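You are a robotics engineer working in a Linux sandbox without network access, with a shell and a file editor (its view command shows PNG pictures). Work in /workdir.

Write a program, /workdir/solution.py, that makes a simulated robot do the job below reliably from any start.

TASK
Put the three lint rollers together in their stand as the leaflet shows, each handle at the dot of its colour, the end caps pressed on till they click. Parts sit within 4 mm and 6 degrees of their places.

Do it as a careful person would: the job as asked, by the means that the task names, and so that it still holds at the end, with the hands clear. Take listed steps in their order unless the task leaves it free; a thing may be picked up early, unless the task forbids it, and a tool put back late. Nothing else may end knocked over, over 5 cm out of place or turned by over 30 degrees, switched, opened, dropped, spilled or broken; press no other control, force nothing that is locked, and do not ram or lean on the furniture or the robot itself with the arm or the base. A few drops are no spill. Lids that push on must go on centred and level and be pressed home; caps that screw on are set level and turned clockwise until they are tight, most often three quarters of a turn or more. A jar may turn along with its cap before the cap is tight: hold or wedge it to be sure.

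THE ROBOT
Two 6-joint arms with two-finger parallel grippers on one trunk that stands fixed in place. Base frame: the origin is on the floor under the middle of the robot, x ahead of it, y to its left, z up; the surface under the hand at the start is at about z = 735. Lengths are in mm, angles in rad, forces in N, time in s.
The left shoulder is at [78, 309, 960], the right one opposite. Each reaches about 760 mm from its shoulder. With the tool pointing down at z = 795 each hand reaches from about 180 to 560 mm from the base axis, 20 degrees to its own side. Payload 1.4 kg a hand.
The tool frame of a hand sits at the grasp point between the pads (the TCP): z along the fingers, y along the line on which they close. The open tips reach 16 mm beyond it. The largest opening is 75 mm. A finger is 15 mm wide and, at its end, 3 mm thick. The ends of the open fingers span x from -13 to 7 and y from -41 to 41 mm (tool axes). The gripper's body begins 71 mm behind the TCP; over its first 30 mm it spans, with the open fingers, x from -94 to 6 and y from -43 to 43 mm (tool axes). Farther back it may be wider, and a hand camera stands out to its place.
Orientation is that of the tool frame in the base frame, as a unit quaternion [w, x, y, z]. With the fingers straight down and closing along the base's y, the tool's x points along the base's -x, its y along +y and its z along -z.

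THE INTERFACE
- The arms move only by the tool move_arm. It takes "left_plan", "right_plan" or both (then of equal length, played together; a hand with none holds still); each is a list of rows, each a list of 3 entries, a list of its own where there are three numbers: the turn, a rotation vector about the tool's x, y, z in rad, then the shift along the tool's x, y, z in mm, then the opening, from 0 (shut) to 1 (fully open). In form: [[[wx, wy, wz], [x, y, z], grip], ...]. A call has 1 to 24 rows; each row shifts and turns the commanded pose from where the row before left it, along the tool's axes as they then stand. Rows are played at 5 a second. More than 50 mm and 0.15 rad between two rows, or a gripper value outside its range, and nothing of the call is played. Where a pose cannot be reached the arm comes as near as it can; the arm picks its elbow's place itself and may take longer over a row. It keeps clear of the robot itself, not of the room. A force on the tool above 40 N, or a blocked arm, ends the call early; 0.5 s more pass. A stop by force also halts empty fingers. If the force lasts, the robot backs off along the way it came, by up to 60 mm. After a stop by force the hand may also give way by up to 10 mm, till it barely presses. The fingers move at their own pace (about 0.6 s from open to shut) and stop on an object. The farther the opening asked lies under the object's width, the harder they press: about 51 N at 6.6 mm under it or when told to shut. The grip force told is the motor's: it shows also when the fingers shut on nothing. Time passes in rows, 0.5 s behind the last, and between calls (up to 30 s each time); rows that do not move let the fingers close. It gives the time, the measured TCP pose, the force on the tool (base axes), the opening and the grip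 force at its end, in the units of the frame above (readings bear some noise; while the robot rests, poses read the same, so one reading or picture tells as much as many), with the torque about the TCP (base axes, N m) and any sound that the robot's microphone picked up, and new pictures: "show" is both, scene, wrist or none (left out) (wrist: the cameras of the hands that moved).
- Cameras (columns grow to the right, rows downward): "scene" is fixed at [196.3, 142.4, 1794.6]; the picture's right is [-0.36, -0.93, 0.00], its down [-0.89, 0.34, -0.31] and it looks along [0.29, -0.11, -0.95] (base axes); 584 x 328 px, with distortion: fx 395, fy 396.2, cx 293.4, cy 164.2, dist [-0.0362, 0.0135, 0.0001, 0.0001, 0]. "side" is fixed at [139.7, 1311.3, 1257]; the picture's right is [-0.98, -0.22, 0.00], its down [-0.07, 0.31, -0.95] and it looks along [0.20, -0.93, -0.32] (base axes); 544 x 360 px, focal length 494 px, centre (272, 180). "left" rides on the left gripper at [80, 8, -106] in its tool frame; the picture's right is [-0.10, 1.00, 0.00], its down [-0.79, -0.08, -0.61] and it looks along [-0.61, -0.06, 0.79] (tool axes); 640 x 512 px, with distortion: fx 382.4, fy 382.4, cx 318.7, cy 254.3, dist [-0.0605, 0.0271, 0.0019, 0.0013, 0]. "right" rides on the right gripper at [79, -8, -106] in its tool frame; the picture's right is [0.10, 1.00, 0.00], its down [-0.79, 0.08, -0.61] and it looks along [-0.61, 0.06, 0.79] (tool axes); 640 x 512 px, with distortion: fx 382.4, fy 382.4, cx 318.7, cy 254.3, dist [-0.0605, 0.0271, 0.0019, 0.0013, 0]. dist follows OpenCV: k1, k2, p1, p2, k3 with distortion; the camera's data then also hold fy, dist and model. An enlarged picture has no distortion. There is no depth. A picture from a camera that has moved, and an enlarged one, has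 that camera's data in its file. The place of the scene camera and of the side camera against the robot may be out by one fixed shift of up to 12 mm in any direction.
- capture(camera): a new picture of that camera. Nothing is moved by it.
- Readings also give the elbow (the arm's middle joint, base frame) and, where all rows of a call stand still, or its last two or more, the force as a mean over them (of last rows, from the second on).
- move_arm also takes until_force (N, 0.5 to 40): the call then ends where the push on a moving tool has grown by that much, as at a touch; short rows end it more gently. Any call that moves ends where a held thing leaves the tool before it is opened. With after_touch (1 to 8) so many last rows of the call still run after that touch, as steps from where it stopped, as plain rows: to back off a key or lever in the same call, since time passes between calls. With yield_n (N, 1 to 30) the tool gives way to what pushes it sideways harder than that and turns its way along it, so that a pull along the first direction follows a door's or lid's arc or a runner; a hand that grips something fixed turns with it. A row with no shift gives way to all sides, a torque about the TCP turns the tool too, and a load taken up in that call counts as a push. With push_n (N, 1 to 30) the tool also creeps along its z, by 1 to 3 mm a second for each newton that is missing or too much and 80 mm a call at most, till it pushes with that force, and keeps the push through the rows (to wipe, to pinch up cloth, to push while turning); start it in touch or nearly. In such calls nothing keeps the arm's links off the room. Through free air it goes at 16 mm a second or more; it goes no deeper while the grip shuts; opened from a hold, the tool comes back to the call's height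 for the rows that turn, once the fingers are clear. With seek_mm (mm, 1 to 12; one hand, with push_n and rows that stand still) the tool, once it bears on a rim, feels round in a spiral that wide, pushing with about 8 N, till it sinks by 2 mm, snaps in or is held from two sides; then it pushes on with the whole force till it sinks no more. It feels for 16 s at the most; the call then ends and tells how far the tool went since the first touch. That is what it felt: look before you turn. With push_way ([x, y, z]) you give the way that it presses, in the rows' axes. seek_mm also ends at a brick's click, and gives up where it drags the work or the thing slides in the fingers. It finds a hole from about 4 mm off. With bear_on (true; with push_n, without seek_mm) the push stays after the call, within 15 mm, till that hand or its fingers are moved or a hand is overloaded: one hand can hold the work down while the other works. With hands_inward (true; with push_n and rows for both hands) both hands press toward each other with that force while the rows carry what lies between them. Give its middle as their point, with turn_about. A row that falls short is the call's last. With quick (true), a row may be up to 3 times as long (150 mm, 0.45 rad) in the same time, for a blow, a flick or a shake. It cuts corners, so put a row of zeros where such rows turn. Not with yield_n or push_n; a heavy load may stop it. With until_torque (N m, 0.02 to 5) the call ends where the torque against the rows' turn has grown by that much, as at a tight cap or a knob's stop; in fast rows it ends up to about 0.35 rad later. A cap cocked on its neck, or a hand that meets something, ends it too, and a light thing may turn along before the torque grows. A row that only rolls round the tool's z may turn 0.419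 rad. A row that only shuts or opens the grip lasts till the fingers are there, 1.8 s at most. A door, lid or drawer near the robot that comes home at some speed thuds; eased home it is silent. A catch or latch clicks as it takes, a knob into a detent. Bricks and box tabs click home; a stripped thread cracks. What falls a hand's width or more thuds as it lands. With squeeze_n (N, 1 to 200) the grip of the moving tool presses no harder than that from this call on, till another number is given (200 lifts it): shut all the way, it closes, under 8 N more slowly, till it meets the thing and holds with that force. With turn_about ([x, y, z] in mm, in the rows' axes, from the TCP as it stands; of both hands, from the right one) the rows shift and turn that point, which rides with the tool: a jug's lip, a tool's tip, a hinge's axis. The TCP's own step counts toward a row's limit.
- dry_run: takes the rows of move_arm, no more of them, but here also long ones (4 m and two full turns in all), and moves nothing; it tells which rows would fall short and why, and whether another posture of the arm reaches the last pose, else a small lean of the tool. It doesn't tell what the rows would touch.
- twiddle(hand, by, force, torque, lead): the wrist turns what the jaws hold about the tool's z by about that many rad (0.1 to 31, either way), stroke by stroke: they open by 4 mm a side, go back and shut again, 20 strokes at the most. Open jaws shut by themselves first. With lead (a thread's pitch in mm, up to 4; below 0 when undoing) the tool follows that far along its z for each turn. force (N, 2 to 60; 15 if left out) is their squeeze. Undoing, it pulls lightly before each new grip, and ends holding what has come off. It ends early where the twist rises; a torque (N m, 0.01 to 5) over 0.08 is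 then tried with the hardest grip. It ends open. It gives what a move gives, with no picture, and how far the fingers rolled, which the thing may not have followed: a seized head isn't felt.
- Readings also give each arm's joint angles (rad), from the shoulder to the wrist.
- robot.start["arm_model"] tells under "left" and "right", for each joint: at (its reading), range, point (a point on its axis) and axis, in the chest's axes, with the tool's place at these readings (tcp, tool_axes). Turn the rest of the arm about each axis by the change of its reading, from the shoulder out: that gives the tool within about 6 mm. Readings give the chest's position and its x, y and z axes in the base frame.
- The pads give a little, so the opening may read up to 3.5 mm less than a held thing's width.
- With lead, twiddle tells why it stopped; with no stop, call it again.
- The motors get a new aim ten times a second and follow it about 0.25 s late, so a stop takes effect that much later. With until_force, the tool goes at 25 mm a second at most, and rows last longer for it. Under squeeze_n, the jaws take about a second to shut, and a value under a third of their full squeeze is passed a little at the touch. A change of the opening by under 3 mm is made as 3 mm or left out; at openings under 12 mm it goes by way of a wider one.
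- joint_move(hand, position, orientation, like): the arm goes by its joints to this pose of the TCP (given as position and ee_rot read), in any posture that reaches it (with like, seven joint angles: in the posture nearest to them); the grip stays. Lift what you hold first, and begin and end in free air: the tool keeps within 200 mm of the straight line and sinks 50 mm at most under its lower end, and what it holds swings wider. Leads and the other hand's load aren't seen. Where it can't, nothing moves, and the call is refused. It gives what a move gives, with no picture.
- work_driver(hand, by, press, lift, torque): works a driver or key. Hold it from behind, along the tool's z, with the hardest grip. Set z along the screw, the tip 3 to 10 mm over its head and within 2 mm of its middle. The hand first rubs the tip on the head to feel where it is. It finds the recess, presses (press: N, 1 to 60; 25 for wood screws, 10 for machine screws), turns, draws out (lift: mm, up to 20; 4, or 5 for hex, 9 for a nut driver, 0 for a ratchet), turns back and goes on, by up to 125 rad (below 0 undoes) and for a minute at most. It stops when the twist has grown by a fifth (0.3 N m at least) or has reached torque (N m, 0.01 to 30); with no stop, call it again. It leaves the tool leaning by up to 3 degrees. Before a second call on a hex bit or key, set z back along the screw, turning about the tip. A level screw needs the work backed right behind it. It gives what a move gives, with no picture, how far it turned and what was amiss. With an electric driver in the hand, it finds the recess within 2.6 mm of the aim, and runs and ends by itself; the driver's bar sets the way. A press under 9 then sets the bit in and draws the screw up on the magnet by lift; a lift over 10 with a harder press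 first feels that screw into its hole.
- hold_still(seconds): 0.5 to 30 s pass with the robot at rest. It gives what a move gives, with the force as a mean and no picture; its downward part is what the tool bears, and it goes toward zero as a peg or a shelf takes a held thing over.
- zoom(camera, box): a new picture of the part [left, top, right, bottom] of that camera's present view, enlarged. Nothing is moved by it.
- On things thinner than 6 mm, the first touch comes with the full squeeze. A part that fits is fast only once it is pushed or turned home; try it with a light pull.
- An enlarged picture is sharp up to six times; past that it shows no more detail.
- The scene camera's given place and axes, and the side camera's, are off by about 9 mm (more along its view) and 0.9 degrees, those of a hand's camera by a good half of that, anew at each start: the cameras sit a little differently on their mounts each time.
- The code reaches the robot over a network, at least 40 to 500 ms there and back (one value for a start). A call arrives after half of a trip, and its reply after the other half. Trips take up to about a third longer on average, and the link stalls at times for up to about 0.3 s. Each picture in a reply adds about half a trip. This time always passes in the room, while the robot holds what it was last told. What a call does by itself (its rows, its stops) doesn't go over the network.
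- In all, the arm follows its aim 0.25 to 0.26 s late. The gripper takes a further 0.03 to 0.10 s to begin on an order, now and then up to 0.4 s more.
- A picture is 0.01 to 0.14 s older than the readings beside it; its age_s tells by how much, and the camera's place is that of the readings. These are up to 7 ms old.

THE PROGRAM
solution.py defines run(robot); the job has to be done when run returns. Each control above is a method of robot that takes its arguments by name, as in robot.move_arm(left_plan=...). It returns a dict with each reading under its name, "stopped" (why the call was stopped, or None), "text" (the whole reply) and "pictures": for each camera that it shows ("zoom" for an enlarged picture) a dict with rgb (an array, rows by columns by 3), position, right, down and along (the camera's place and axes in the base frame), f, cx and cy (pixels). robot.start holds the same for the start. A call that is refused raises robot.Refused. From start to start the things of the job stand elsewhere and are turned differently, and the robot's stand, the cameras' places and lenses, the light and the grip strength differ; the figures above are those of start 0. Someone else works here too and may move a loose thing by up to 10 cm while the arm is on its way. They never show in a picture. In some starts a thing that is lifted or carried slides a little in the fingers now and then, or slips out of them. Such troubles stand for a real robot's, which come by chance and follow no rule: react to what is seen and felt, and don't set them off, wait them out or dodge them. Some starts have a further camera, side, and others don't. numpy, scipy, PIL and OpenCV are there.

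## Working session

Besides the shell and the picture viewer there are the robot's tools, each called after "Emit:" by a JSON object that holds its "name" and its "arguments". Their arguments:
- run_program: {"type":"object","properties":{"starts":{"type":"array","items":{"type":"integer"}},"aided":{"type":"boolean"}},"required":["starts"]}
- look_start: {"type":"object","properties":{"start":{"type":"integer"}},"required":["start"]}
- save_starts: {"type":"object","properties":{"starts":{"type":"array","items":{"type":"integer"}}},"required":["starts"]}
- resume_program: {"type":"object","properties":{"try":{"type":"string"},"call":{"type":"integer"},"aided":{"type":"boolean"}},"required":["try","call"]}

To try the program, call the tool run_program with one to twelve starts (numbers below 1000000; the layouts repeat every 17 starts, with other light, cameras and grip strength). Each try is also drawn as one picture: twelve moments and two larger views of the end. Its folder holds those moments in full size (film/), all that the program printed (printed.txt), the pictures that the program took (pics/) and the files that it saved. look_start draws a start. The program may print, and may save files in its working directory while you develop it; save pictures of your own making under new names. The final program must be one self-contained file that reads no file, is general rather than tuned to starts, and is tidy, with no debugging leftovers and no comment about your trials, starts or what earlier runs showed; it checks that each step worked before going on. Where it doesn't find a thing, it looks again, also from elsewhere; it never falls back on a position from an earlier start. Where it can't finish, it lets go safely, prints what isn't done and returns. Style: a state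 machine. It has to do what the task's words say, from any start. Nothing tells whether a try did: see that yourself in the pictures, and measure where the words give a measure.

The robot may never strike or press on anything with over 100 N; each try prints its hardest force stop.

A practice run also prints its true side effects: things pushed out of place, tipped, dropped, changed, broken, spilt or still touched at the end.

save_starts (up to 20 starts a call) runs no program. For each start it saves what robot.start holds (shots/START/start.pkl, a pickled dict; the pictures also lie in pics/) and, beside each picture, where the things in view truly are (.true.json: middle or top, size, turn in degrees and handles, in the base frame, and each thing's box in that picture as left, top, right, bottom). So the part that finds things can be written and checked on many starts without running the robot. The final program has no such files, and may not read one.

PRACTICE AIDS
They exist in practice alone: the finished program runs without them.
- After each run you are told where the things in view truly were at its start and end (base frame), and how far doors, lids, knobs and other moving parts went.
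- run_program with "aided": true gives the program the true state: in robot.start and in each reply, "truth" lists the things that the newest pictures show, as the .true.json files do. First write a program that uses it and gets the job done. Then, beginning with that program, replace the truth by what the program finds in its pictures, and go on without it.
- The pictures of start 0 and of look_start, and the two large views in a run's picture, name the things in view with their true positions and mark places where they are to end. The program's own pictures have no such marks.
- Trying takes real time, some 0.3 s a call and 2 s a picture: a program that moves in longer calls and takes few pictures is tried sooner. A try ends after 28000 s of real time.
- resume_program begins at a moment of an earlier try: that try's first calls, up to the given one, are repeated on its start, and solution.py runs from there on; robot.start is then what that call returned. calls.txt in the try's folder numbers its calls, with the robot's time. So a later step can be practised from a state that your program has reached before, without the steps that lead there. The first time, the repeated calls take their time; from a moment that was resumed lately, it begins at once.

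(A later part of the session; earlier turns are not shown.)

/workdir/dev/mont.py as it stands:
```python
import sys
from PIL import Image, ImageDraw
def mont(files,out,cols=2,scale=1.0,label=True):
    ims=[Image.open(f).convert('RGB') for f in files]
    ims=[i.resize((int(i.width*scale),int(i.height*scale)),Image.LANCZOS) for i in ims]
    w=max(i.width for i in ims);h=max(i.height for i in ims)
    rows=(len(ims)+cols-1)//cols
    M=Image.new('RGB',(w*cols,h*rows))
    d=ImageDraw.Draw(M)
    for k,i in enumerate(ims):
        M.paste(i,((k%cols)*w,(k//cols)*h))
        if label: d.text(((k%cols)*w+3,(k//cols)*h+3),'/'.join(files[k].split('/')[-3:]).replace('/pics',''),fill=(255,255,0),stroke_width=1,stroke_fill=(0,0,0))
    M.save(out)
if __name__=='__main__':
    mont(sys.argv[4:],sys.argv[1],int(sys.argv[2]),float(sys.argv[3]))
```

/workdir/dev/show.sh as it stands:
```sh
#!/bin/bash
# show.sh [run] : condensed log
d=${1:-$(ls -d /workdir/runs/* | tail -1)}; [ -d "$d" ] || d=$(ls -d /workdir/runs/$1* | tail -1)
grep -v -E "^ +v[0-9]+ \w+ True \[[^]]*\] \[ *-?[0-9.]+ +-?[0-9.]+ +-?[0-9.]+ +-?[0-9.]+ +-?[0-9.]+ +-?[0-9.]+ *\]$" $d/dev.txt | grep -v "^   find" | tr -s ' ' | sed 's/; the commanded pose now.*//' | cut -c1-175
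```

View /workdir/tmp/o.jpg

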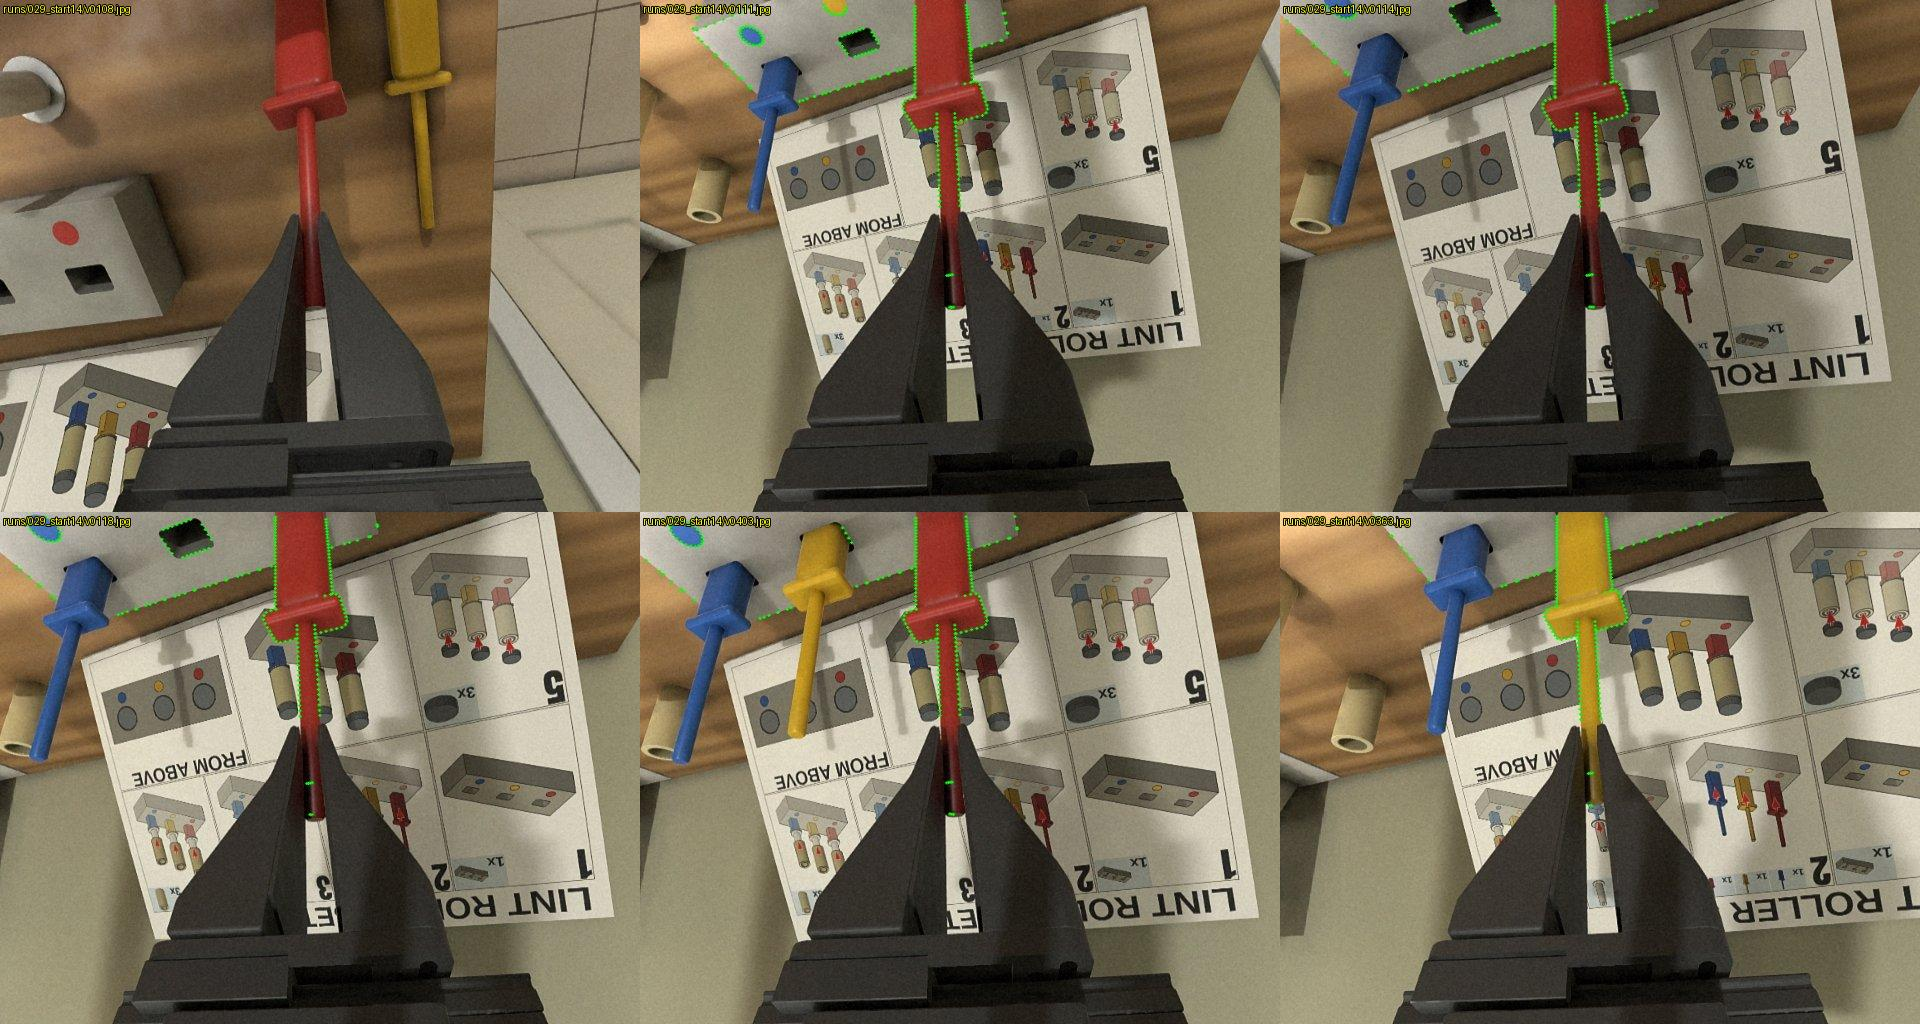

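```bash
cd /workdir && dev/show.sh 029_start14 | sed -n '150,330p' | grep -v "^ v0 " | cut -c1-165
```

```text
#413 t498.2 CHOOSE handle1 l [321. 152. 992.] p20 o 23.80 g 0.00 F [-1. 0.4 -0.6] 
 plan spool1 [291. 186. 774.] 45.08 left pitch 25 yaw -76 cpu 1.35
#413 t498.2 FETCH spool1 l [321. 152. 992.] p20 o 23.80 g 0.00 F [-1. 0.4 -0.6] 
 v418 spool1 True [108 0.83 u0.39 s2] [122 0.94 u0.83 s1] [ 0.5 -2. -0.3 -0.1 -0.1 -4.3]
 settle True 0 [-1.4 0. -2.1] -> [-1.4 0. -2.1]
#421 t511.2 LIFT spool1 l [289. 189. 787.] p25 o 21.60 g 26.10 F [-0.7 0.8 0. ] | in hand [-6.1 0. -1.2] a24 tilt 0.2
 v423 spool1 True [73 0.83 u0.35 s3] [81 0.92 u0.80 s0] [-0.4 1.7 0.6 -0.3 -0. 2.8]
#423 t512.8 INSERT spool1 l [290. 188. 823.] p25 o 21.60 g 26.00 F [-0.3 1.1 -2.5] | in hand [-4.6 0.1 -2.6] a24 tilt 0.7
 v428 spool1 True [74 0.84 u0.40 s0] [72 0.83 u0.47 s0] [ 0. -0. -0.1 0. -0.1 3.2]
 v430 handle1 True [75 0.85 u0.09 s1] [86 0.91 u0.82 s4] [-0.1 -1.6 -2. -2.1 0.5 0.3]
 v430 spool1 True [71 0.79 u0.50 s0] [77 0.88 u0.52 s0] [ 0.1 0.1 -0.1 0.3 -0.2 3.5]
 settle True 3 [-3.7 1.3 12.7] -> [ 1.6 -0.2 16.4]
#433 t526.4 watch l [405. 195. 978.] p25 o 21.60 g 26.30 F [-0.9 0.4 -0.3] | in hand [-4.7 -0.2 -2.3] a24 tilt 1.0 off [ 1.6 -0.1] h185.3
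#434 t528.9 watch l [412. 193. 964.] p24 o 21.60 g 26.50 F [-3. 0.7 5.4] | in hand [-4.7 -0.2 -2.3] a24 tilt 0.6 off [ 7.6 -1.7] h171.5
 settle True 0 [ 1. -0.4 7.5] -> [ 1. -0.4 7.5]
#438 t531.9 watch l [404. 195. 969.] p24 o 21.60 g 26.10 F [ 0. -0.5 0.1] | in hand [-4.8 -0.1 -2.3] a24 tilt 0.1 off [ 0.9 -0.4] h176.5
#439 t534.4 watch l [411. 193. 964.] p24 o 21.60 g 26.30 F [-2.9 0.5 6. ] | in hand [-4.8 -0.1 -2.3] a24 tilt 0.3 off [ 7.1 -1.9] h171.8
 v443 spool1 True [69 0.79 u0.47 s0] [73 0.84 u0.38 s0] [-0. 0.2 0. 0.2 0. 2.5]
 settle True 1 [0.4 0.2 8.6] -> [ 1.3 -0.1 8.9]
#444 t539.1 watch l [404. 195. 970.] p24 o 21.60 g 25.70 F [ 0.1 0.6 -0.3] | in hand [-4.8 -0.1 -2.3] a24 tilt 0.2 off [ 1.3 -0.1] h177.8
#445 t541.1 watch l [412. 194. 964.] p24 o 21.60 g 26.20 F [-0.9 0.2 6.6] | in hand [-4.8 -0.1 -2.3] a24 tilt 0.4 off [ 8.5 -1.8] h171.8
 settle True 1 [1.5 1. 7.2] -> [1.4 0.1 7.3]
#450 t545.6 watch l [404. 196. 969.] p24 o 21.60 g 26.20 F [-1.3 0.5 -1.1] | in hand [-4.8 -0.1 -2.3] a24 tilt 0.3 off [1.3 0.1] h176.3
#451 t547.7 watch l [411. 194. 964.] p24 o 21.60 g 25.70 F [-1.6 0.6 6. ] | in hand [-4.8 -0.1 -2.3] a24 tilt 0.4 off [ 8.7 -1.6] h171.1
 v453 handle1 True [80 0.86 u0.24 s4] [70 0.81 u0.03 s6] [ 0.6 1.5 1.4 1.8 -0.7 -0.4]
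 settle True 5 [0.8 0.3 9.6] -> [ 1.4 -0.6 9.9]
#460 t558.4 watch l [400. 197. 973.] p25 o 21.60 g 26.50 F [ 1.5 -0.6 1.4] | in hand [-4.8 -0.1 -2.3] a24 tilt 0.2 off [ 1.4 -0.6] h178.9
#461 t560.5 watch l [401. 197. 952.] p21 o 21.60 g 25.80 F [-0.2 0. 1.6] | in hand [-4.8 -0.1 -2.3] a24 tilt 3.3 off [-1.3 0.3] h157.4
#461 t560.5 SEAT spool1 l [401. 197. 952.] p21 o 21.60 g 25.80 F [-0.2 0. 1.6] | in hand [-4.8 -0.1 -2.3] a24 tilt 3.3 off [-1.3 0.3] h157.4
#462 t564.3 watch l [403. 196. 876.] p25 o 21.60 g 25.90 F [ 0.1 -0.3 8. ] | in hand [-4.8 -0.1 -2.3] a24 tilt 0.3 off [ 3.6 -0.6] h82.3
#464 t567.8 CHECK spool1 l [376. 203. 927.] p24 o 38.60 g 0.10 F [ 0.9 -0.4 -0.7] 
 sits 0.72
#467 t570.0 CHOOSE spool1 l [320. 152. 995.] p20 o 38.60 g 0.00 F [-1.1 0.3 -1.3] 
 plan spool2 [228. 110. 774.] 37.08 right pitch 35 yaw 83 cpu 1.48
#469 t576.0 CALIBRATE spool2 r [ 179. -561. 1004.] p15 o 74.90 g 0.00 F [-0.6 -0.5 -0.7] 
#477 t584.8 CHOOSE spool2 r [346. 36. 947.] p20 o 74.90 g 0.00 F [-0.8 -0.9 0. ] 
 plan spool2 [228. 111. 775.] 36.71 left pitch 25 yaw -78 cpu 1.45
#479 t593.0 FETCH spool2 l [ 178. 567. 1004.] p16 o 38.60 g 0.00 F [-0.3 -0.7 -0.9] 
 v482 spool2 True [115 0.88 u0.37 s4] [121 0.94 u0.78 s4] [ 0.9 -2.6 -0.4 -0.2 -0.4 -0.3]
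 settle True 0 [-2.2 0.8 -1. ] -> [-2.2 0.8 -1. ]
 v486 spool2 True [105 0.81 u0.38 s1] [104 0.81 u0.39 s2] [-0.3 0. -0. -0.1 -0. -3.6]
#487 t606.0 LIFT spool2 l [226. 113. 789.] p25 o 22.10 g 26.20 F [-0.2 0.1 1.2] | in hand [-4.9 0. 0.2] a25 tilt 0.3
 v489 spool2 True [79 0.89 u0.36 s3] [85 0.96 u0.80 s1] [-0.2 1.8 1.2 -0.4 -0.1 -8.4]
#489 t607.6 INSERT spool2 l [225. 113. 825.] p25 o 22.10 g 26.70 F [-1.4 -0.3 -1.1] | in hand [-3.4 0.2 -1.8] a24 tilt 0.7
 v492 spool2 True [70 0.79 u0.53 s2] [71 0.80 u0.42 s0] [-0.2 -0.1 -0.2 0.3 0.2 0.1]
!!!! TROUBLE the roller is not where it was
#492 t612.3 RECOVER spool2 l [398. 122. 992.] p24 o 22.10 g 26.60 F [-1.4 0.1 -0.6] | in hand [-3.4 0.1 -1.8] a24 tilt 0.1 off [-1.8 -1.9] h196.4
#493 t613.9 SURVEY spool2 l [398. 121. 991.] p24 o 22.10 g 26.30 F [-0.6 0.7 -0.4] | in hand [-3.4 0.1 -1.8] a24 tilt 0.2 off [-1.4 -2.3] h195.0
#509 t618.4 CHOOSE spool2 l [ 178. 564. 1006.] p17 o 22.10 g 25.80 F [ 0.8 0.9 -0.7] | in hand [-3.4 0.1 -1.8] a24 tilt 7.4
#509 t618.4 INSERT spool2 l [ 178. 564. 1006.] p17 o 22.10 g 25.80 F [ 0.8 0.9 -0.7] | in hand [-3.4 0.1 -1.8] a24 tilt 7.4
!!!! TROUBLE the roller is not where it was
#512 t631.2 RECOVER spool2 l [398. 124. 992.] p24 o 22.10 g 26.10 F [-1.4 1.1 -1.1] | in hand [-3.4 0.1 -1.8] a24 tilt 0.4 off [-1.3 -0.4] h195.7
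#513 t632.4 SURVEY spool2 l [399. 123. 990.] p24 o 22.10 g 25.70 F [-0.9 0.9 -0.7] | in hand [-3.4 0.1 -1.8] a24 tilt 0.6 off [-1.3 -0.8] h194.1
#529 t636.9 CHOOSE spool2 l [ 178. 564. 1006.] p17 o 21.60 g 24.60 F [-0.1 1.4 0.1] | in hand [-3.4 0.1 -1.8] a24 tilt 7.5
#529 t636.9 PUT_BACK spool2 l [ 178. 564. 1006.] p17 o 21.60 g 24.60 F [-0.1 1.4 0.1] | in hand [-3.4 0.1 -1.8] a24 tilt 7.5
#529 t636.9 SET_DOWN spool2 l [ 178. 564. 1006.] p17 o 21.60 g 24.60 F [-0.1 1.4 0.1] | in hand [-3.4 0.1 -1.8] a24 tilt 7.5
#537 t661.5 CHOOSE spool2 l [ 286. -122. 842.] p24 o 38.60 g 0.20 F [ 1.4 -3.9 -0.7] 
 plan spool2 [ 302. -147. 774.] 46.08 left pitch 25 yaw -62 cpu 1.32
#537 t661.5 FETCH spool2 l [ 286. -122. 842.] p24 o 38.60 g 0.20 F [ 1.4 -3.9 -0.7] 
 settle True 0 [-0.7 1.6 -1.9] -> [-0.7 1.6 -1.9]
#545 t672.7 LIFT spool2 l [ 303. -145. 790.] p25 o 22.10 g 20.10 F [-0.3 1.8 1. ] | in hand [-1.2 0. -0.2] a25 tilt 0.3
 v547 spool2 True [77 0.82 u0.38 s3] [80 0.84 u0.31 s0] [-0.5 1.9 0.9 0.1 0.2 -1.7]
#547 t674.4 INSERT spool2 l [ 302. -143. 822.] p25 o 22.10 g 20.50 F [-0.6 0. -1.6] | in hand [-0.6 -0.1 -0.9] a26 tilt 1.0
 v550 spool2 True [78 0.82 u0.38 s2] [80 0.84 u0.31 s0] [-0.1 0.8 0.6 -0.4 0.2 -1.1]
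!!!! TROUBLE the roller is not where it was
#550 t679.6 RECOVER spool2 l [401. 124. 994.] p26 o 22.10 g 20.70 F [-0.8 0.8 -0.5] | in hand [-0.4 -0.1 -1.2] a26 tilt 0.2 off [-0.5 -0.5] h196.6
#551 t681.1 SURVEY spool2 l [401. 123. 993.] p26 o 22.10 g 20.80 F [-1.1 0.3 -0.1] | in hand [-0.4 -0.1 -1.2] a26 tilt 0.3 off [-0. -0.6] h195.4
#567 t685.6 CHOOSE spool2 l [ 178. 564. 1006.] p17 o 22.10 g 21.20 F [1. 1.6 0. ] | in hand [-0.4 -0.1 -1.2] a26 tilt 9.2
#567 t685.6 INSERT spool2 l [ 178. 564. 1006.] p17 o 22.10 g 21.20 F [1. 1.6 0. ] | in hand [-0.4 -0.1 -1.2] a26 tilt 9.2
 v570 spool2 True [60 0.62 u0.31 s5] [78 0.78 u0.31 s0] [-0.2 1.4 0.5 -0.6 0.1 0.8]
!!!! TROUBLE the roller is not where it was
#570 t698.6 RECOVER spool2 l [400. 125. 994.] p25 o 21.60 g 25.00 F [-2.1 0.7 0. ] | in hand [ 1.2 0. -2.5] a25 tilt 0.2 off [-3. 0.5] h197.0
#571 t700.1 SURVEY spool2 l [401. 124. 993.] p25 o 21.60 g 24.80 F [-0.5 1.2 -1.2] | in hand [ 1.2 0. -2.5] a25 tilt 0.1 off [-2.7 -0.2] h196.0
#587 t704.6 CHOOSE spool2 l [ 178. 565. 1007.] p17 o 21.60 g 24.40 F [0.3 1.1 0.7] | in hand [ 1.2 0. -2.5] a25 tilt 8.4
#587 t704.6 INSERT spool2 l [ 178. 565. 1007.] p17 o 21.60 g 24.40 F [0.3 1.1 0.7] | in hand [ 1.2 0. -2.5] a25 tilt 8.4
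 v590 spool2 True [76 0.79 u0.41 s6] [76 0.84 u0.60 s2] [-0.1 -1. -1.2 4.4 -0. -0.6]
!!!! TROUBLE the roller is not where it was
#590 t718.1 RECOVER spool2 l [407. 124. 992.] p26 o 21.40 g 23.20 F [-1.6 1.1 -1.1] | in hand [ 1.5 0. -2.5] a25 tilt 0.9 off [ 1. -0.5] h195.2
#591 t719.6 SURVEY spool2 l [408. 123. 990.] p26 o 21.40 g 23.00 F [-0.9 1.2 -1.2] | in hand [ 1.5 0. -2.5] a25 tilt 0.7 off [ 2. -1.2] h193.4
#607 t724.5 CHOOSE spool2 l [ 180. 566. 1004.] p16 o 21.40 g 23.10 F [ 0.1 -0.2 1.1] | in hand [ 1.5 0. -2.5] a25 tilt 8.7
#607 t724.5 INSERT spool2 l [ 180. 566. 1004.] p16 o 21.40 g 23.10 F [ 0.1 -0.2 1.1] | in hand [ 1.5 0. -2.5] a25 tilt 8.7
!!!! TROUBLE the roller is not where it was
#610 t737.0 RECOVER spool2 l [404. 124. 993.] p25 o 21.40 g 23.70 F [-1.6 0.3 -0.5] | in hand [ 1.5 0. -2.6] a25 tilt 0.4 off [0.1 0.9] h195.4
#611 t738.4 SURVEY spool2 l [404. 123. 991.] p25 o 21.40 g 23.10 F [-0.7 0.3 -0.3] | in hand [ 1.5 0. -2.6] a25 tilt 0.5 off [0.5 0.2] h194.0
#627 t743.3 CHOOSE spool2 l [ 180. 565. 1003.] p16 o 21.40 g 22.90 F [-0.3 -1.4 -0.4] | in hand [ 1.5 0. -2.6] a25 tilt 9.4
#627 t743.3 INSERT spool2 l [ 180. 565. 1003.] p16 o 21.40 g 22.90 F [-0.3 -1.4 -0.4] | in hand [ 1.5 0. -2.6] a25 tilt 9.4
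 v630 handle2 True [81 0.90 u0.37 s2] [69 0.86 u0.24 s4] [ 0.4 0.1 -0.6 0.1 -0.3 0.1]
 v632 handle2 True [60 0.86 u0.08 s1] [72 0.88 u0.65 s2] [-0.9 -0.7 -1.7 -1.4 1.4 -0.5]
 settle True 2 [-1.1 0.8 7.3] -> [ 1.3 -0.4 7.7]
#636 t762.3 watch l [408. 119. 972.] p25 o 21.40 g 23.70 F [ 1.3 0.3 -0.1] | in hand [ 1.6 -0. -2.6] a25 tilt 0.3 off [ 1.2 -0.4] h176.6
#637 t764.3 watch l [412. 118. 968.] p25 o 21.40 g 23.00 F [-1.3 0.5 5.3] | in hand [ 1.6 -0. -2.6] a25 tilt 0.3 off [ 5.2 -2.1] h172.5
 settle True 1 [ 0.4 -0.3 10.2] -> [ 0.6 -0.7 9.9]
#642 t768.9 watch l [407. 119. 974.] p25 o 21.40 g 23.20 F [-0.5 -0.6 -1.1] | in hand [ 1.6 -0. -2.5] a25 tilt 0.1 off [ 0.6 -0.7] h178.8
#643 t770.9 watch l [412. 117. 968.] p25 o 21.40 g 23.60 F [0.2 0.8 5.5] | in hand [ 1.6 -0. -2.5] a25 tilt 0.3 off [ 5.3 -2.9] h172.7
 settle True 3 [0.9 1.7 7.7] -> [ 0.7 -0.5 8.2]
#650 t778.6 watch l [412. 116. 969.] p25 o 21.40 g 22.80 F [ 1.2 -1.1 0.3] | in hand [ 1.6 -0. -2.5] a25 tilt 0.4 off [ 0.7 -0.4] h176.6
#651 t780.6 watch l [418. 112. 968.] p26 o 21.40 g 23.40 F [-3. 1.5 6.4] | in hand [ 1.6 -0. -2.5] a25 tilt 0.4 off [ 7.2 -4.1] h175.3
 v653 spool2 True [75 0.76 u0.52 s2] [82 0.85 u0.48 s1] [ 0.1 0.6 -0. 1. -0.2 4. ]
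 settle True 7 [ 0.3 -1.8 8.1] -> [ 0.9 -0.1 6.9]
#662 t793.2 watch l [412. 116. 968.] p26 o 21.40 g 23.50 F [-0.3 0.2 -0.4] | in hand [ 1.3 -0.1 -2.4] a26 tilt 0.6 off [ 0.9 -0.1] h175.5
#663 t795.3 watch l [418. 113. 968.] p27 o 21.40 g 23.20 F [-1.4 1.3 7.3] | in hand [ 1.3 -0.1 -2.4] a26 tilt 0.9 off [ 8. -4.] h175.2
 settle True 1 [ 0.7 -1.9 6.3] -> [ 0.5 -0.8 6.6]
#668 t799.8 watch l [410. 117. 968.] p26 o 21.40 g 22.90 F [-1.5 -0.1 -0.9] | in hand [ 1.3 -0.1 -2.4] a26 tilt 0.4 off [ 0.5 -0.7] h175.3
#669 t801.9 watch l [416. 114. 968.] p27 o 21.40 g 22.60 F [-0.4 0.3 5.9] | in hand [ 1.3 -0.1 -2.4] a26 tilt 0.6 off [ 7.4 -4.5] h174.6
 settle True 2 [-1. -0.1 6.1] -> [ 0.2 -0.5 6.5]
#675 t807.9 watch l [409. 118. 969.] p26 o 21.40 g 23.10 F [ 1.6 -0.9 0.4] | in hand [ 1.3 -0.1 -2.4] a26 tilt 0.1 off [ 0.2 -0.4] h175.2
#676 t809.9 watch l [416. 115. 968.] p27 o 21.40 g 23.20 F [-1.1 0.3 6.2] | in hand [ 1.3 -0.1 -2.4] a26 tilt 1.0 off [ 7.6 -3.9] h174.4
 settle True 6 [ 1.7 -0.5 8.5] -> [0.8 0.1 5.3]
#686 t821.6 watch l [409. 119. 968.] p26 o 21.40 g 23.10 F [-2.6 0.5 0.5] | in hand [ 1.3 -0.2 -2.4] a26 tilt 0.3 off [0.8 0.1] h174.1
#687 t823.5 watch l [415. 116. 968.] p27 o 21.40 g 23.20 F [-0.4 1.8 6.9] | in hand [ 1.3 -0.2 -2.4] a26 tilt 0.7 off [ 8.1 -3.3] h173.8
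 v691 handle2 True [39 0.75 u0.26 s1] [48 0.79 u0.43 s1] [-0.1 -0.4 2.4 -0.5 0.6 0.2]
 settle True 1 [ 4.2 1. 10.1] -> [ 1.1 -0.2 10. ]
#692 t828.2 watch l [412. 116. 971.] p26 o 21.40 g 22.90 F [ 0.1 -1.1 0.5] | in hand [ 1.3 -0.2 -2.4] a26 tilt 0.3 off [ 1.1 -0.1] h178.4
#693 t830.2 watch l [418. 113. 968.] p27 o 21.40 g 22.90 F [-1.7 0.6 6.3] | in hand [ 1.3 -0.2 -2.4] a26 tilt 0.4 off [ 7.5 -3.2] h175.3
!!!! TROUBLE the spool does not go on
#693 t830.2 RECOVER spool2 l [418. 113. 968.] p27 o 21.40 g 22.90 F [-1.7 0.6 6.3] | in hand [ 1.3 -0.2 -2.4] a26 tilt 0.4 off [ 7.5 -3.2] h175.3
#694 t831.5 SURVEY spool2 l [417. 114. 983.] p26 o 21.40 g 22.90 F [-1.3 0.3 -1.8] | in hand [ 1.3 -0.2 -2.4] a26 tilt 0.4 off [ 5.7 -2.2] h189.9
#710 t836.4 CHOOSE spool2 l [ 181. 566. 1004.] p17 o 21.10 g 23.40 F [ 0.2 -0.6 -0.6] | in hand [ 1.3 -0.2 -2.4] a26 tilt 9.5
#710 t836.4 INSERT spool2 l [ 181. 566. 1004.] p17 o 21.10 g 23.40 F [ 0.2 -0.6 -0.6] | in hand [ 1.3 -0.2 -2.4] a26 tilt 9.5
 v713 handle2 True [45 0.83 u0.23 s20] [42 0.81 u0.14 s6] [-0.5 -0.5 -2.1 2.7 -2.7 0.1]
 v713 spool2 True [56 0.58 u0.24 s1] [77 0.75 u0.30 s1] [ 0.2 -2.4 -3.4 -3.7 -0.1 1.8]
 v715 handle2 True [56 0.79 u0.38 s2] [77 0.79 u0.45 s5] [ 0. 0.5 0.4 -0. 0.1 -0.1]
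 v715 spool2 True [82 0.82 u0.39 s0] [84 0.83 u0.29 s0] [-0. -0.1 0. -0.2 0.1 0.4]
 v717 handle2 True [50 0.74 u0.26 s1] [75 0.85 u0.53 s5] [-0.7 -1.1 2.8 -2.3 2. 1.6]
 settle True 5 [-4.5 6. 7.9] -> [ 1.3 -0.9 11.1]
#722 t856.1 watch l [409. 118. 978.] p24 o 21.10 g 23.00 F [ 0.1 0.4 -0.8] | in hand [4. 0.1 0.2] a22 tilt 1.7 off [ 1.3 -0.8] h179.8
#723 t858.3 watch l [415. 115. 971.] p24 o 21.10 g 23.00 F [-0.9 0.9 5.3] | in hand [4. 0.1 0.2] a22 tilt 1.3 off [ 6.8 -3.6] h173.1
 settle True 3 [1.2 0.4 9.7] -> [ 0.9 -0.2 8.7]
#730 t866.0 watch l [410. 118. 976.] p22 o 21.10 g 22.50 F [ 1.1 0.9 -0.2] | in hand [4. 0. 0.3] a22 tilt 0.1 off [ 0.8 -0.1] h177.4
#731 t868.1 watch l [414. 116. 970.] p22 o 21.10 g 22.50 F [-1.6 0.7 5.7] | in hand [4. 0. 0.3] a22 tilt 0.4 off [ 4.7 -1.8] h172.1
 v733 handle2 True [62 0.78 u0.46 s10] [64 0.78 u0.42 s5] [-1.3 -1.1 -2.5 -2. 1.9 -0.3]
 settle True 2 [1.2 0.4 7.6] -> [ 1. -0.3 7.7]
#737 t874.1 watch l [415. 114. 972.] p22 o 21.10 g 22.50 F [-0.2 0.8 -0.6] | in hand [4. 0. 0.3] a23 tilt 0.3 off [ 0.9 -0.2] h175.8
#738 t876.1 watch l [420. 111. 971.] p23 o 21.10 g 23.10 F [-1.5 0.6 6.5] | in hand [4. 0. 0.3] a23 tilt 0.3 off [ 6.9 -3.4] h174.5
 settle True 5 [ 0.4 -0.8 9.2] -> [ 0.9 -0.5 7.2]
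#747 t886.3 watch l [415. 113. 972.] p22 o 21.10 g 22.20 F [-1. 0. -0.2] | in hand [4. 0. 0.3] a23 tilt 0.2 off [ 0.8 -0.5] h175.2
#748 t888.1 watch l [420. 111. 971.] p23 o 21.10 g 22.80 F [-1. 1.4 6.1] | in hand [4. 0. 0.3] a23 tilt 0.5 off [ 6.6 -3.2] h174.3
 settle True 0 [ 1.2 -0.6 9.1] -> [ 1.2 -0.6 9.1]
#752 t890.9 watch l [414. 115. 975.] p22 o 21.10 g 22.70 F [ 1.3 -1. 0.3] | in hand [4. 0. 0.3] a23 tilt 0.1 off [ 1.1 -0.5] h177.3
#753 t893.1 watch l [418. 112. 970.] p22 o 21.10 g 22.90 F [-3.3 1.6 6.2] | in hand [4. 0. 0.3] a23 tilt 0.2 off [ 5.8 -2.9] h172.6
 settle True 5 [1.3 0.4 7.5] -> [ 0.7 -0.5 7.5]
#762 t902.9 watch l [416. 112. 972.] p23 o 21.10 g 23.00 F [ 2. -1.6 0.3] | in hand [3.9 0. 0.3] a23 tilt 0.4 off [ 0.6 -0.4] h175.1
#763 t905.0 watch l [421. 110. 971.] p23 o 21.10 g 22.50 F [-2.1 1. 5.4] | in hand [3.9 0. 0.3] a23 tilt 0.4 off [ 6.3 -3.2] h173.2
 settle True 2 [ 0.9 -1.4 8.1] -> [ 1.3 -0.4 7. ]
#769 t911.0 watch l [414. 115. 974.] p22 o 21.10 g 22.90 F [-2.8 0.4 -1.7] | in hand [3.9 0. 0.3] a23 tilt 0.5 off [ 1.2 -0.3] h175.1
#770 t912.8 watch l [419. 112. 970.] p22 o 21.10 g 22.60 F [-2.5 0.9 4.7] | in hand [3.9 0. 0.3] a23 tilt 0.6 off [ 5.7 -2.6] h171.2
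 settle True 1 [-0.4 -0.4 8.7] -> [ 1.3 -0.1 8.6]
#775 t917.3 watch l [413. 116. 977.] p22 o 21.10 g 22.60 F [-0.4 0.6 -0.3] | in hand [3.9 0. 0.3] a23 tilt 0.3 off [ 1.2 -0. ] h176.8
#776 t919.3 watch l [417. 113. 970.] p22 o 21.10 g 22.60 F [-1.2 0.8 5.3] | in hand [3.9 0. 0.3] a23 tilt 0.6 off [ 4.9 -2. ] h170.6
!!!! TROUBLE the spool does not go on
#776 t919.3 RECOVER spool2 l [417. 113. 970.] p22 o 21.10 g 22.60 F [-1.2 0.8 5.3] | in hand [3.9 0. 0.3] a23 tilt 0.6 off [ 4.9 -2. ] h170.6
#777 t920.5 SURVEY spool2 l [417. 114. 993.] p22 o 21.10 g 22.50 F [-2.6 1.2 -0.8] | in hand [3.9 0. 0.3] a23 tilt 1.1 off [ 4.6 -1. ] h192.9
#793 t925.4 CHOOSE spool2 l [ 180. 566. 1007.] p17 o 21.10 g 22.20 F [2.3 2.8 1.3] | in hand [3.9 0. 0.3] a23 tilt 5.5
#793 t925.4 INSERT spool2 l [ 180. 566. 1007.] p17 o 21.10 g 22.20 F [2.3 2.8 1.3] | in hand [3.9 0. 0.3] a23 tilt 5.5
!!!! TROUBLE the roller is not where it was
#796 t933.6 RECOVER spool2 l [415. 115. 995.] p22 o 21.10 g 22.70 F [-1.3 0.4 0. ] | in hand [3.9 0. 0.3] a23 tilt 0.4 off [ 2.6 -1. ] h195.3
#797 t935.0 SURVEY spool2 l [416. 113. 994.] p22 o 21.10 g 22.90 F [-1.7 0.6 -0.6] | in hand [3.9 0. 0.3] a23 tilt 0.6 off [ 3.7 -2.5] h193.8
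#813 t939.7 CHOOSE spool2 l [ 180. 567. 1008.] p17 o 21.10 g 22.70 F [ 0.9 1.6 -0.1] | in hand [3.9 0. 0.3] a23 tilt 5.5
#813 t939.7 INSERT spool2 l [ 180. 567. 1008.] p17 o 21.10 g 22.70 F [ 0.9 1.6 -0.1] | in hand [3.9 0. 0.3] a23 tilt 5.5
 v816 spool2 True [82 0.80 u0.70 s1] [82 0.82 u0.45 s0] [-0. 0.4 -0.1 0.8 -0.1 -1.4]
!!!! TROUBLE the roller is not where it was
#816 t952.3 RECOVER spool2 l [416. 114. 995.] p22 o 21.10 g 22.40 F [-1.2 0.6 -0.4] | in hand [3.9 0. 0.3] a23 tilt 0.3 off [ 3.7 -1.9] h194.8
#817 t953.8 SURVEY spool2 l [416. 113. 993.] p22 o 21.10 g 22.60 F [-1.8 0.8 -0.9] | in hand [3.9 0. 0.3] a23 tilt 0.4 off [ 4. -2.6] h193.2
#833 t958.5 CHOOSE spool2 l [ 180. 567. 1008.] p17 o 21.10 g 22.70 F [0.1 0.7 1.3] | in hand [3.9 0. 0.3] a23 tilt 5.3
#833 t958.5 INSERT spool2 l [ 180. 567. 1008.] p17 o 21.10 g 22.70 F [0.1 0.7 1.3] | in hand [3.9 0. 0.3] a23 tilt 5.3
 v836 spool2 True [66 0.66 u0.26 s4] [90 0.86 u0.37 s0] [ 0.1 -0.9 -1.8 -1.1 -0.1 1. ]
!!!! TROUBLE the roller is not where it was
#836 t971.0 RECOVER spool2 l [414. 116. 993.] p22 o 21.10 g 23.00 F [-1.4 0.7 0.2] | in hand [4.8 0. 1.9] a22 tilt 0.7 off [ 2.1 -0.7] h191.6
#837 t972.5 SURVEY spool2 l [412. 115. 992.] p22 o 21.10 g 22.30 F [-1.9 2.4 -1.6] | in hand [4.8 0. 1.9] a22 tilt 0.5 off [ 0.1 -0.9] h190.6
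#853 t977.6 CHOOSE spool2 l [ 181. 567. 1005.] p16 o 21.10 g 22.20 F [-0.1 0. 0.2] | in hand [4.8 0. 1.9] a22 tilt 5.2
```

```bash
cd /workdir && ls runs/029_start14/v04[2-9]*.jpg runs/029_start14/v06[3-4]*.jpg | xargs -n1 basename | tr '\n' ' '; python3 dev/mont.py tmp/o.jpg 3 1 runs/029_start14/v0{426,428,430,492,632,640}.jpg
```

```text
v0420.jpg v0423.jpg v0426.jpg v0428.jpg v0430.jpg v0436.jpg v0438.jpg v0441.jpg v0443.jpg v0447.jpg v0449.jpg v0453.jpg v0455.jpg v0467.jpg v0472.jpg v0473.jpg v0476.jpg v0477.jpg v0482.jpg v0484.jpg v0486.jpg v0489.jpg v0492.jpg v0630.jpg v0632.jpg v0634.jpg v0639.jpg v0641.jpg v0645.jpg v0647.jpg Traceback (most recent call last):
  File "/workdir/dev/mont.py", line 15, in <module>
    mont(sys.argv[4:],sys.argv[1],int(sys.argv[2]),float(sys.argv[3]))
    ~~~~^^^^^^^^^^^^^^^^^^^^^^^^^^^^^^^^^^^^^^^^^^^^^^^^^^^^^^^^^^^^^^
  File "/workdir/dev/mont.py", line 4, in mont
    ims=[Image.open(f).convert('RGB') for f in files]
         ~~~~~~~~~~^^^
    fp = builtins.open(filename, "rb")
FileNotFoundError: [Errno 2] No such file or directory: 'runs/029_start14/v0640.jpg'
```

View /workdir/tmp/o.jpg

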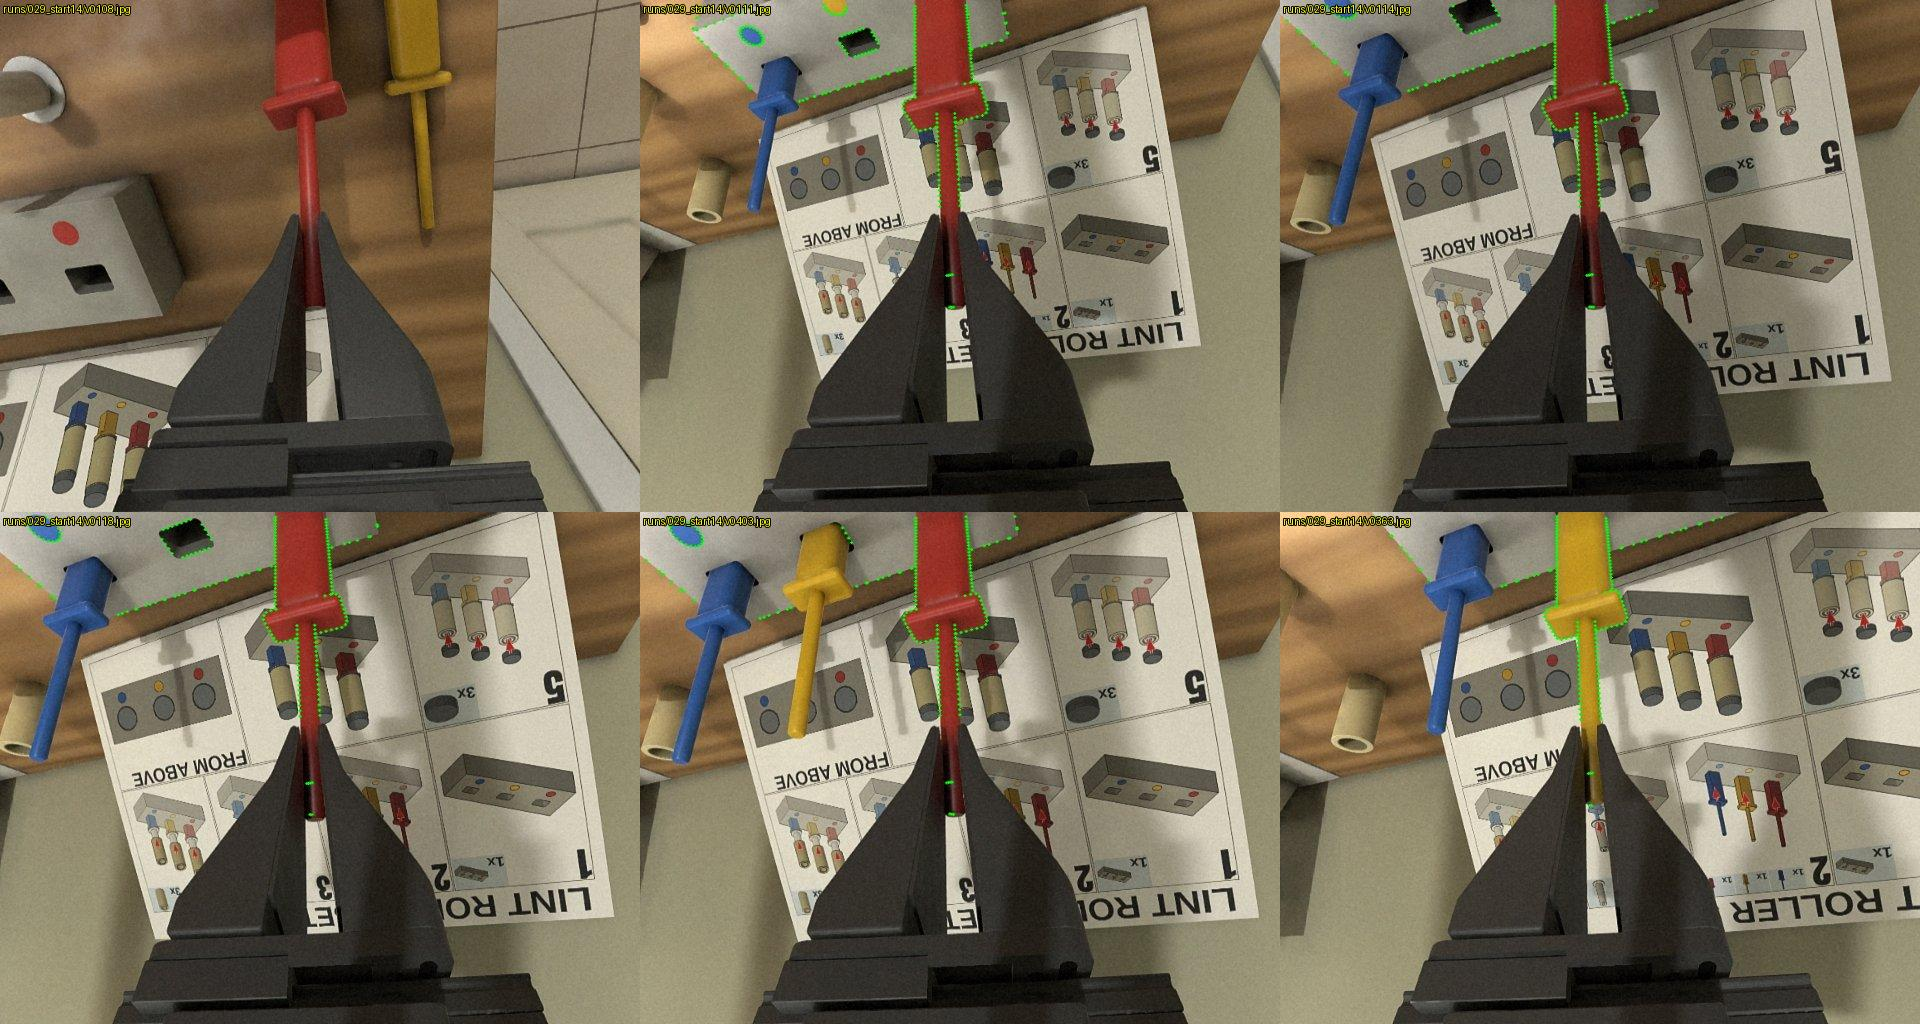

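```bash
cd /workdir && python3 dev/mont.py tmp/o.jpg 3 1 runs/029_start14/v0{426,428,430,492,632,641}.jpg
```

```text
(no output)
```

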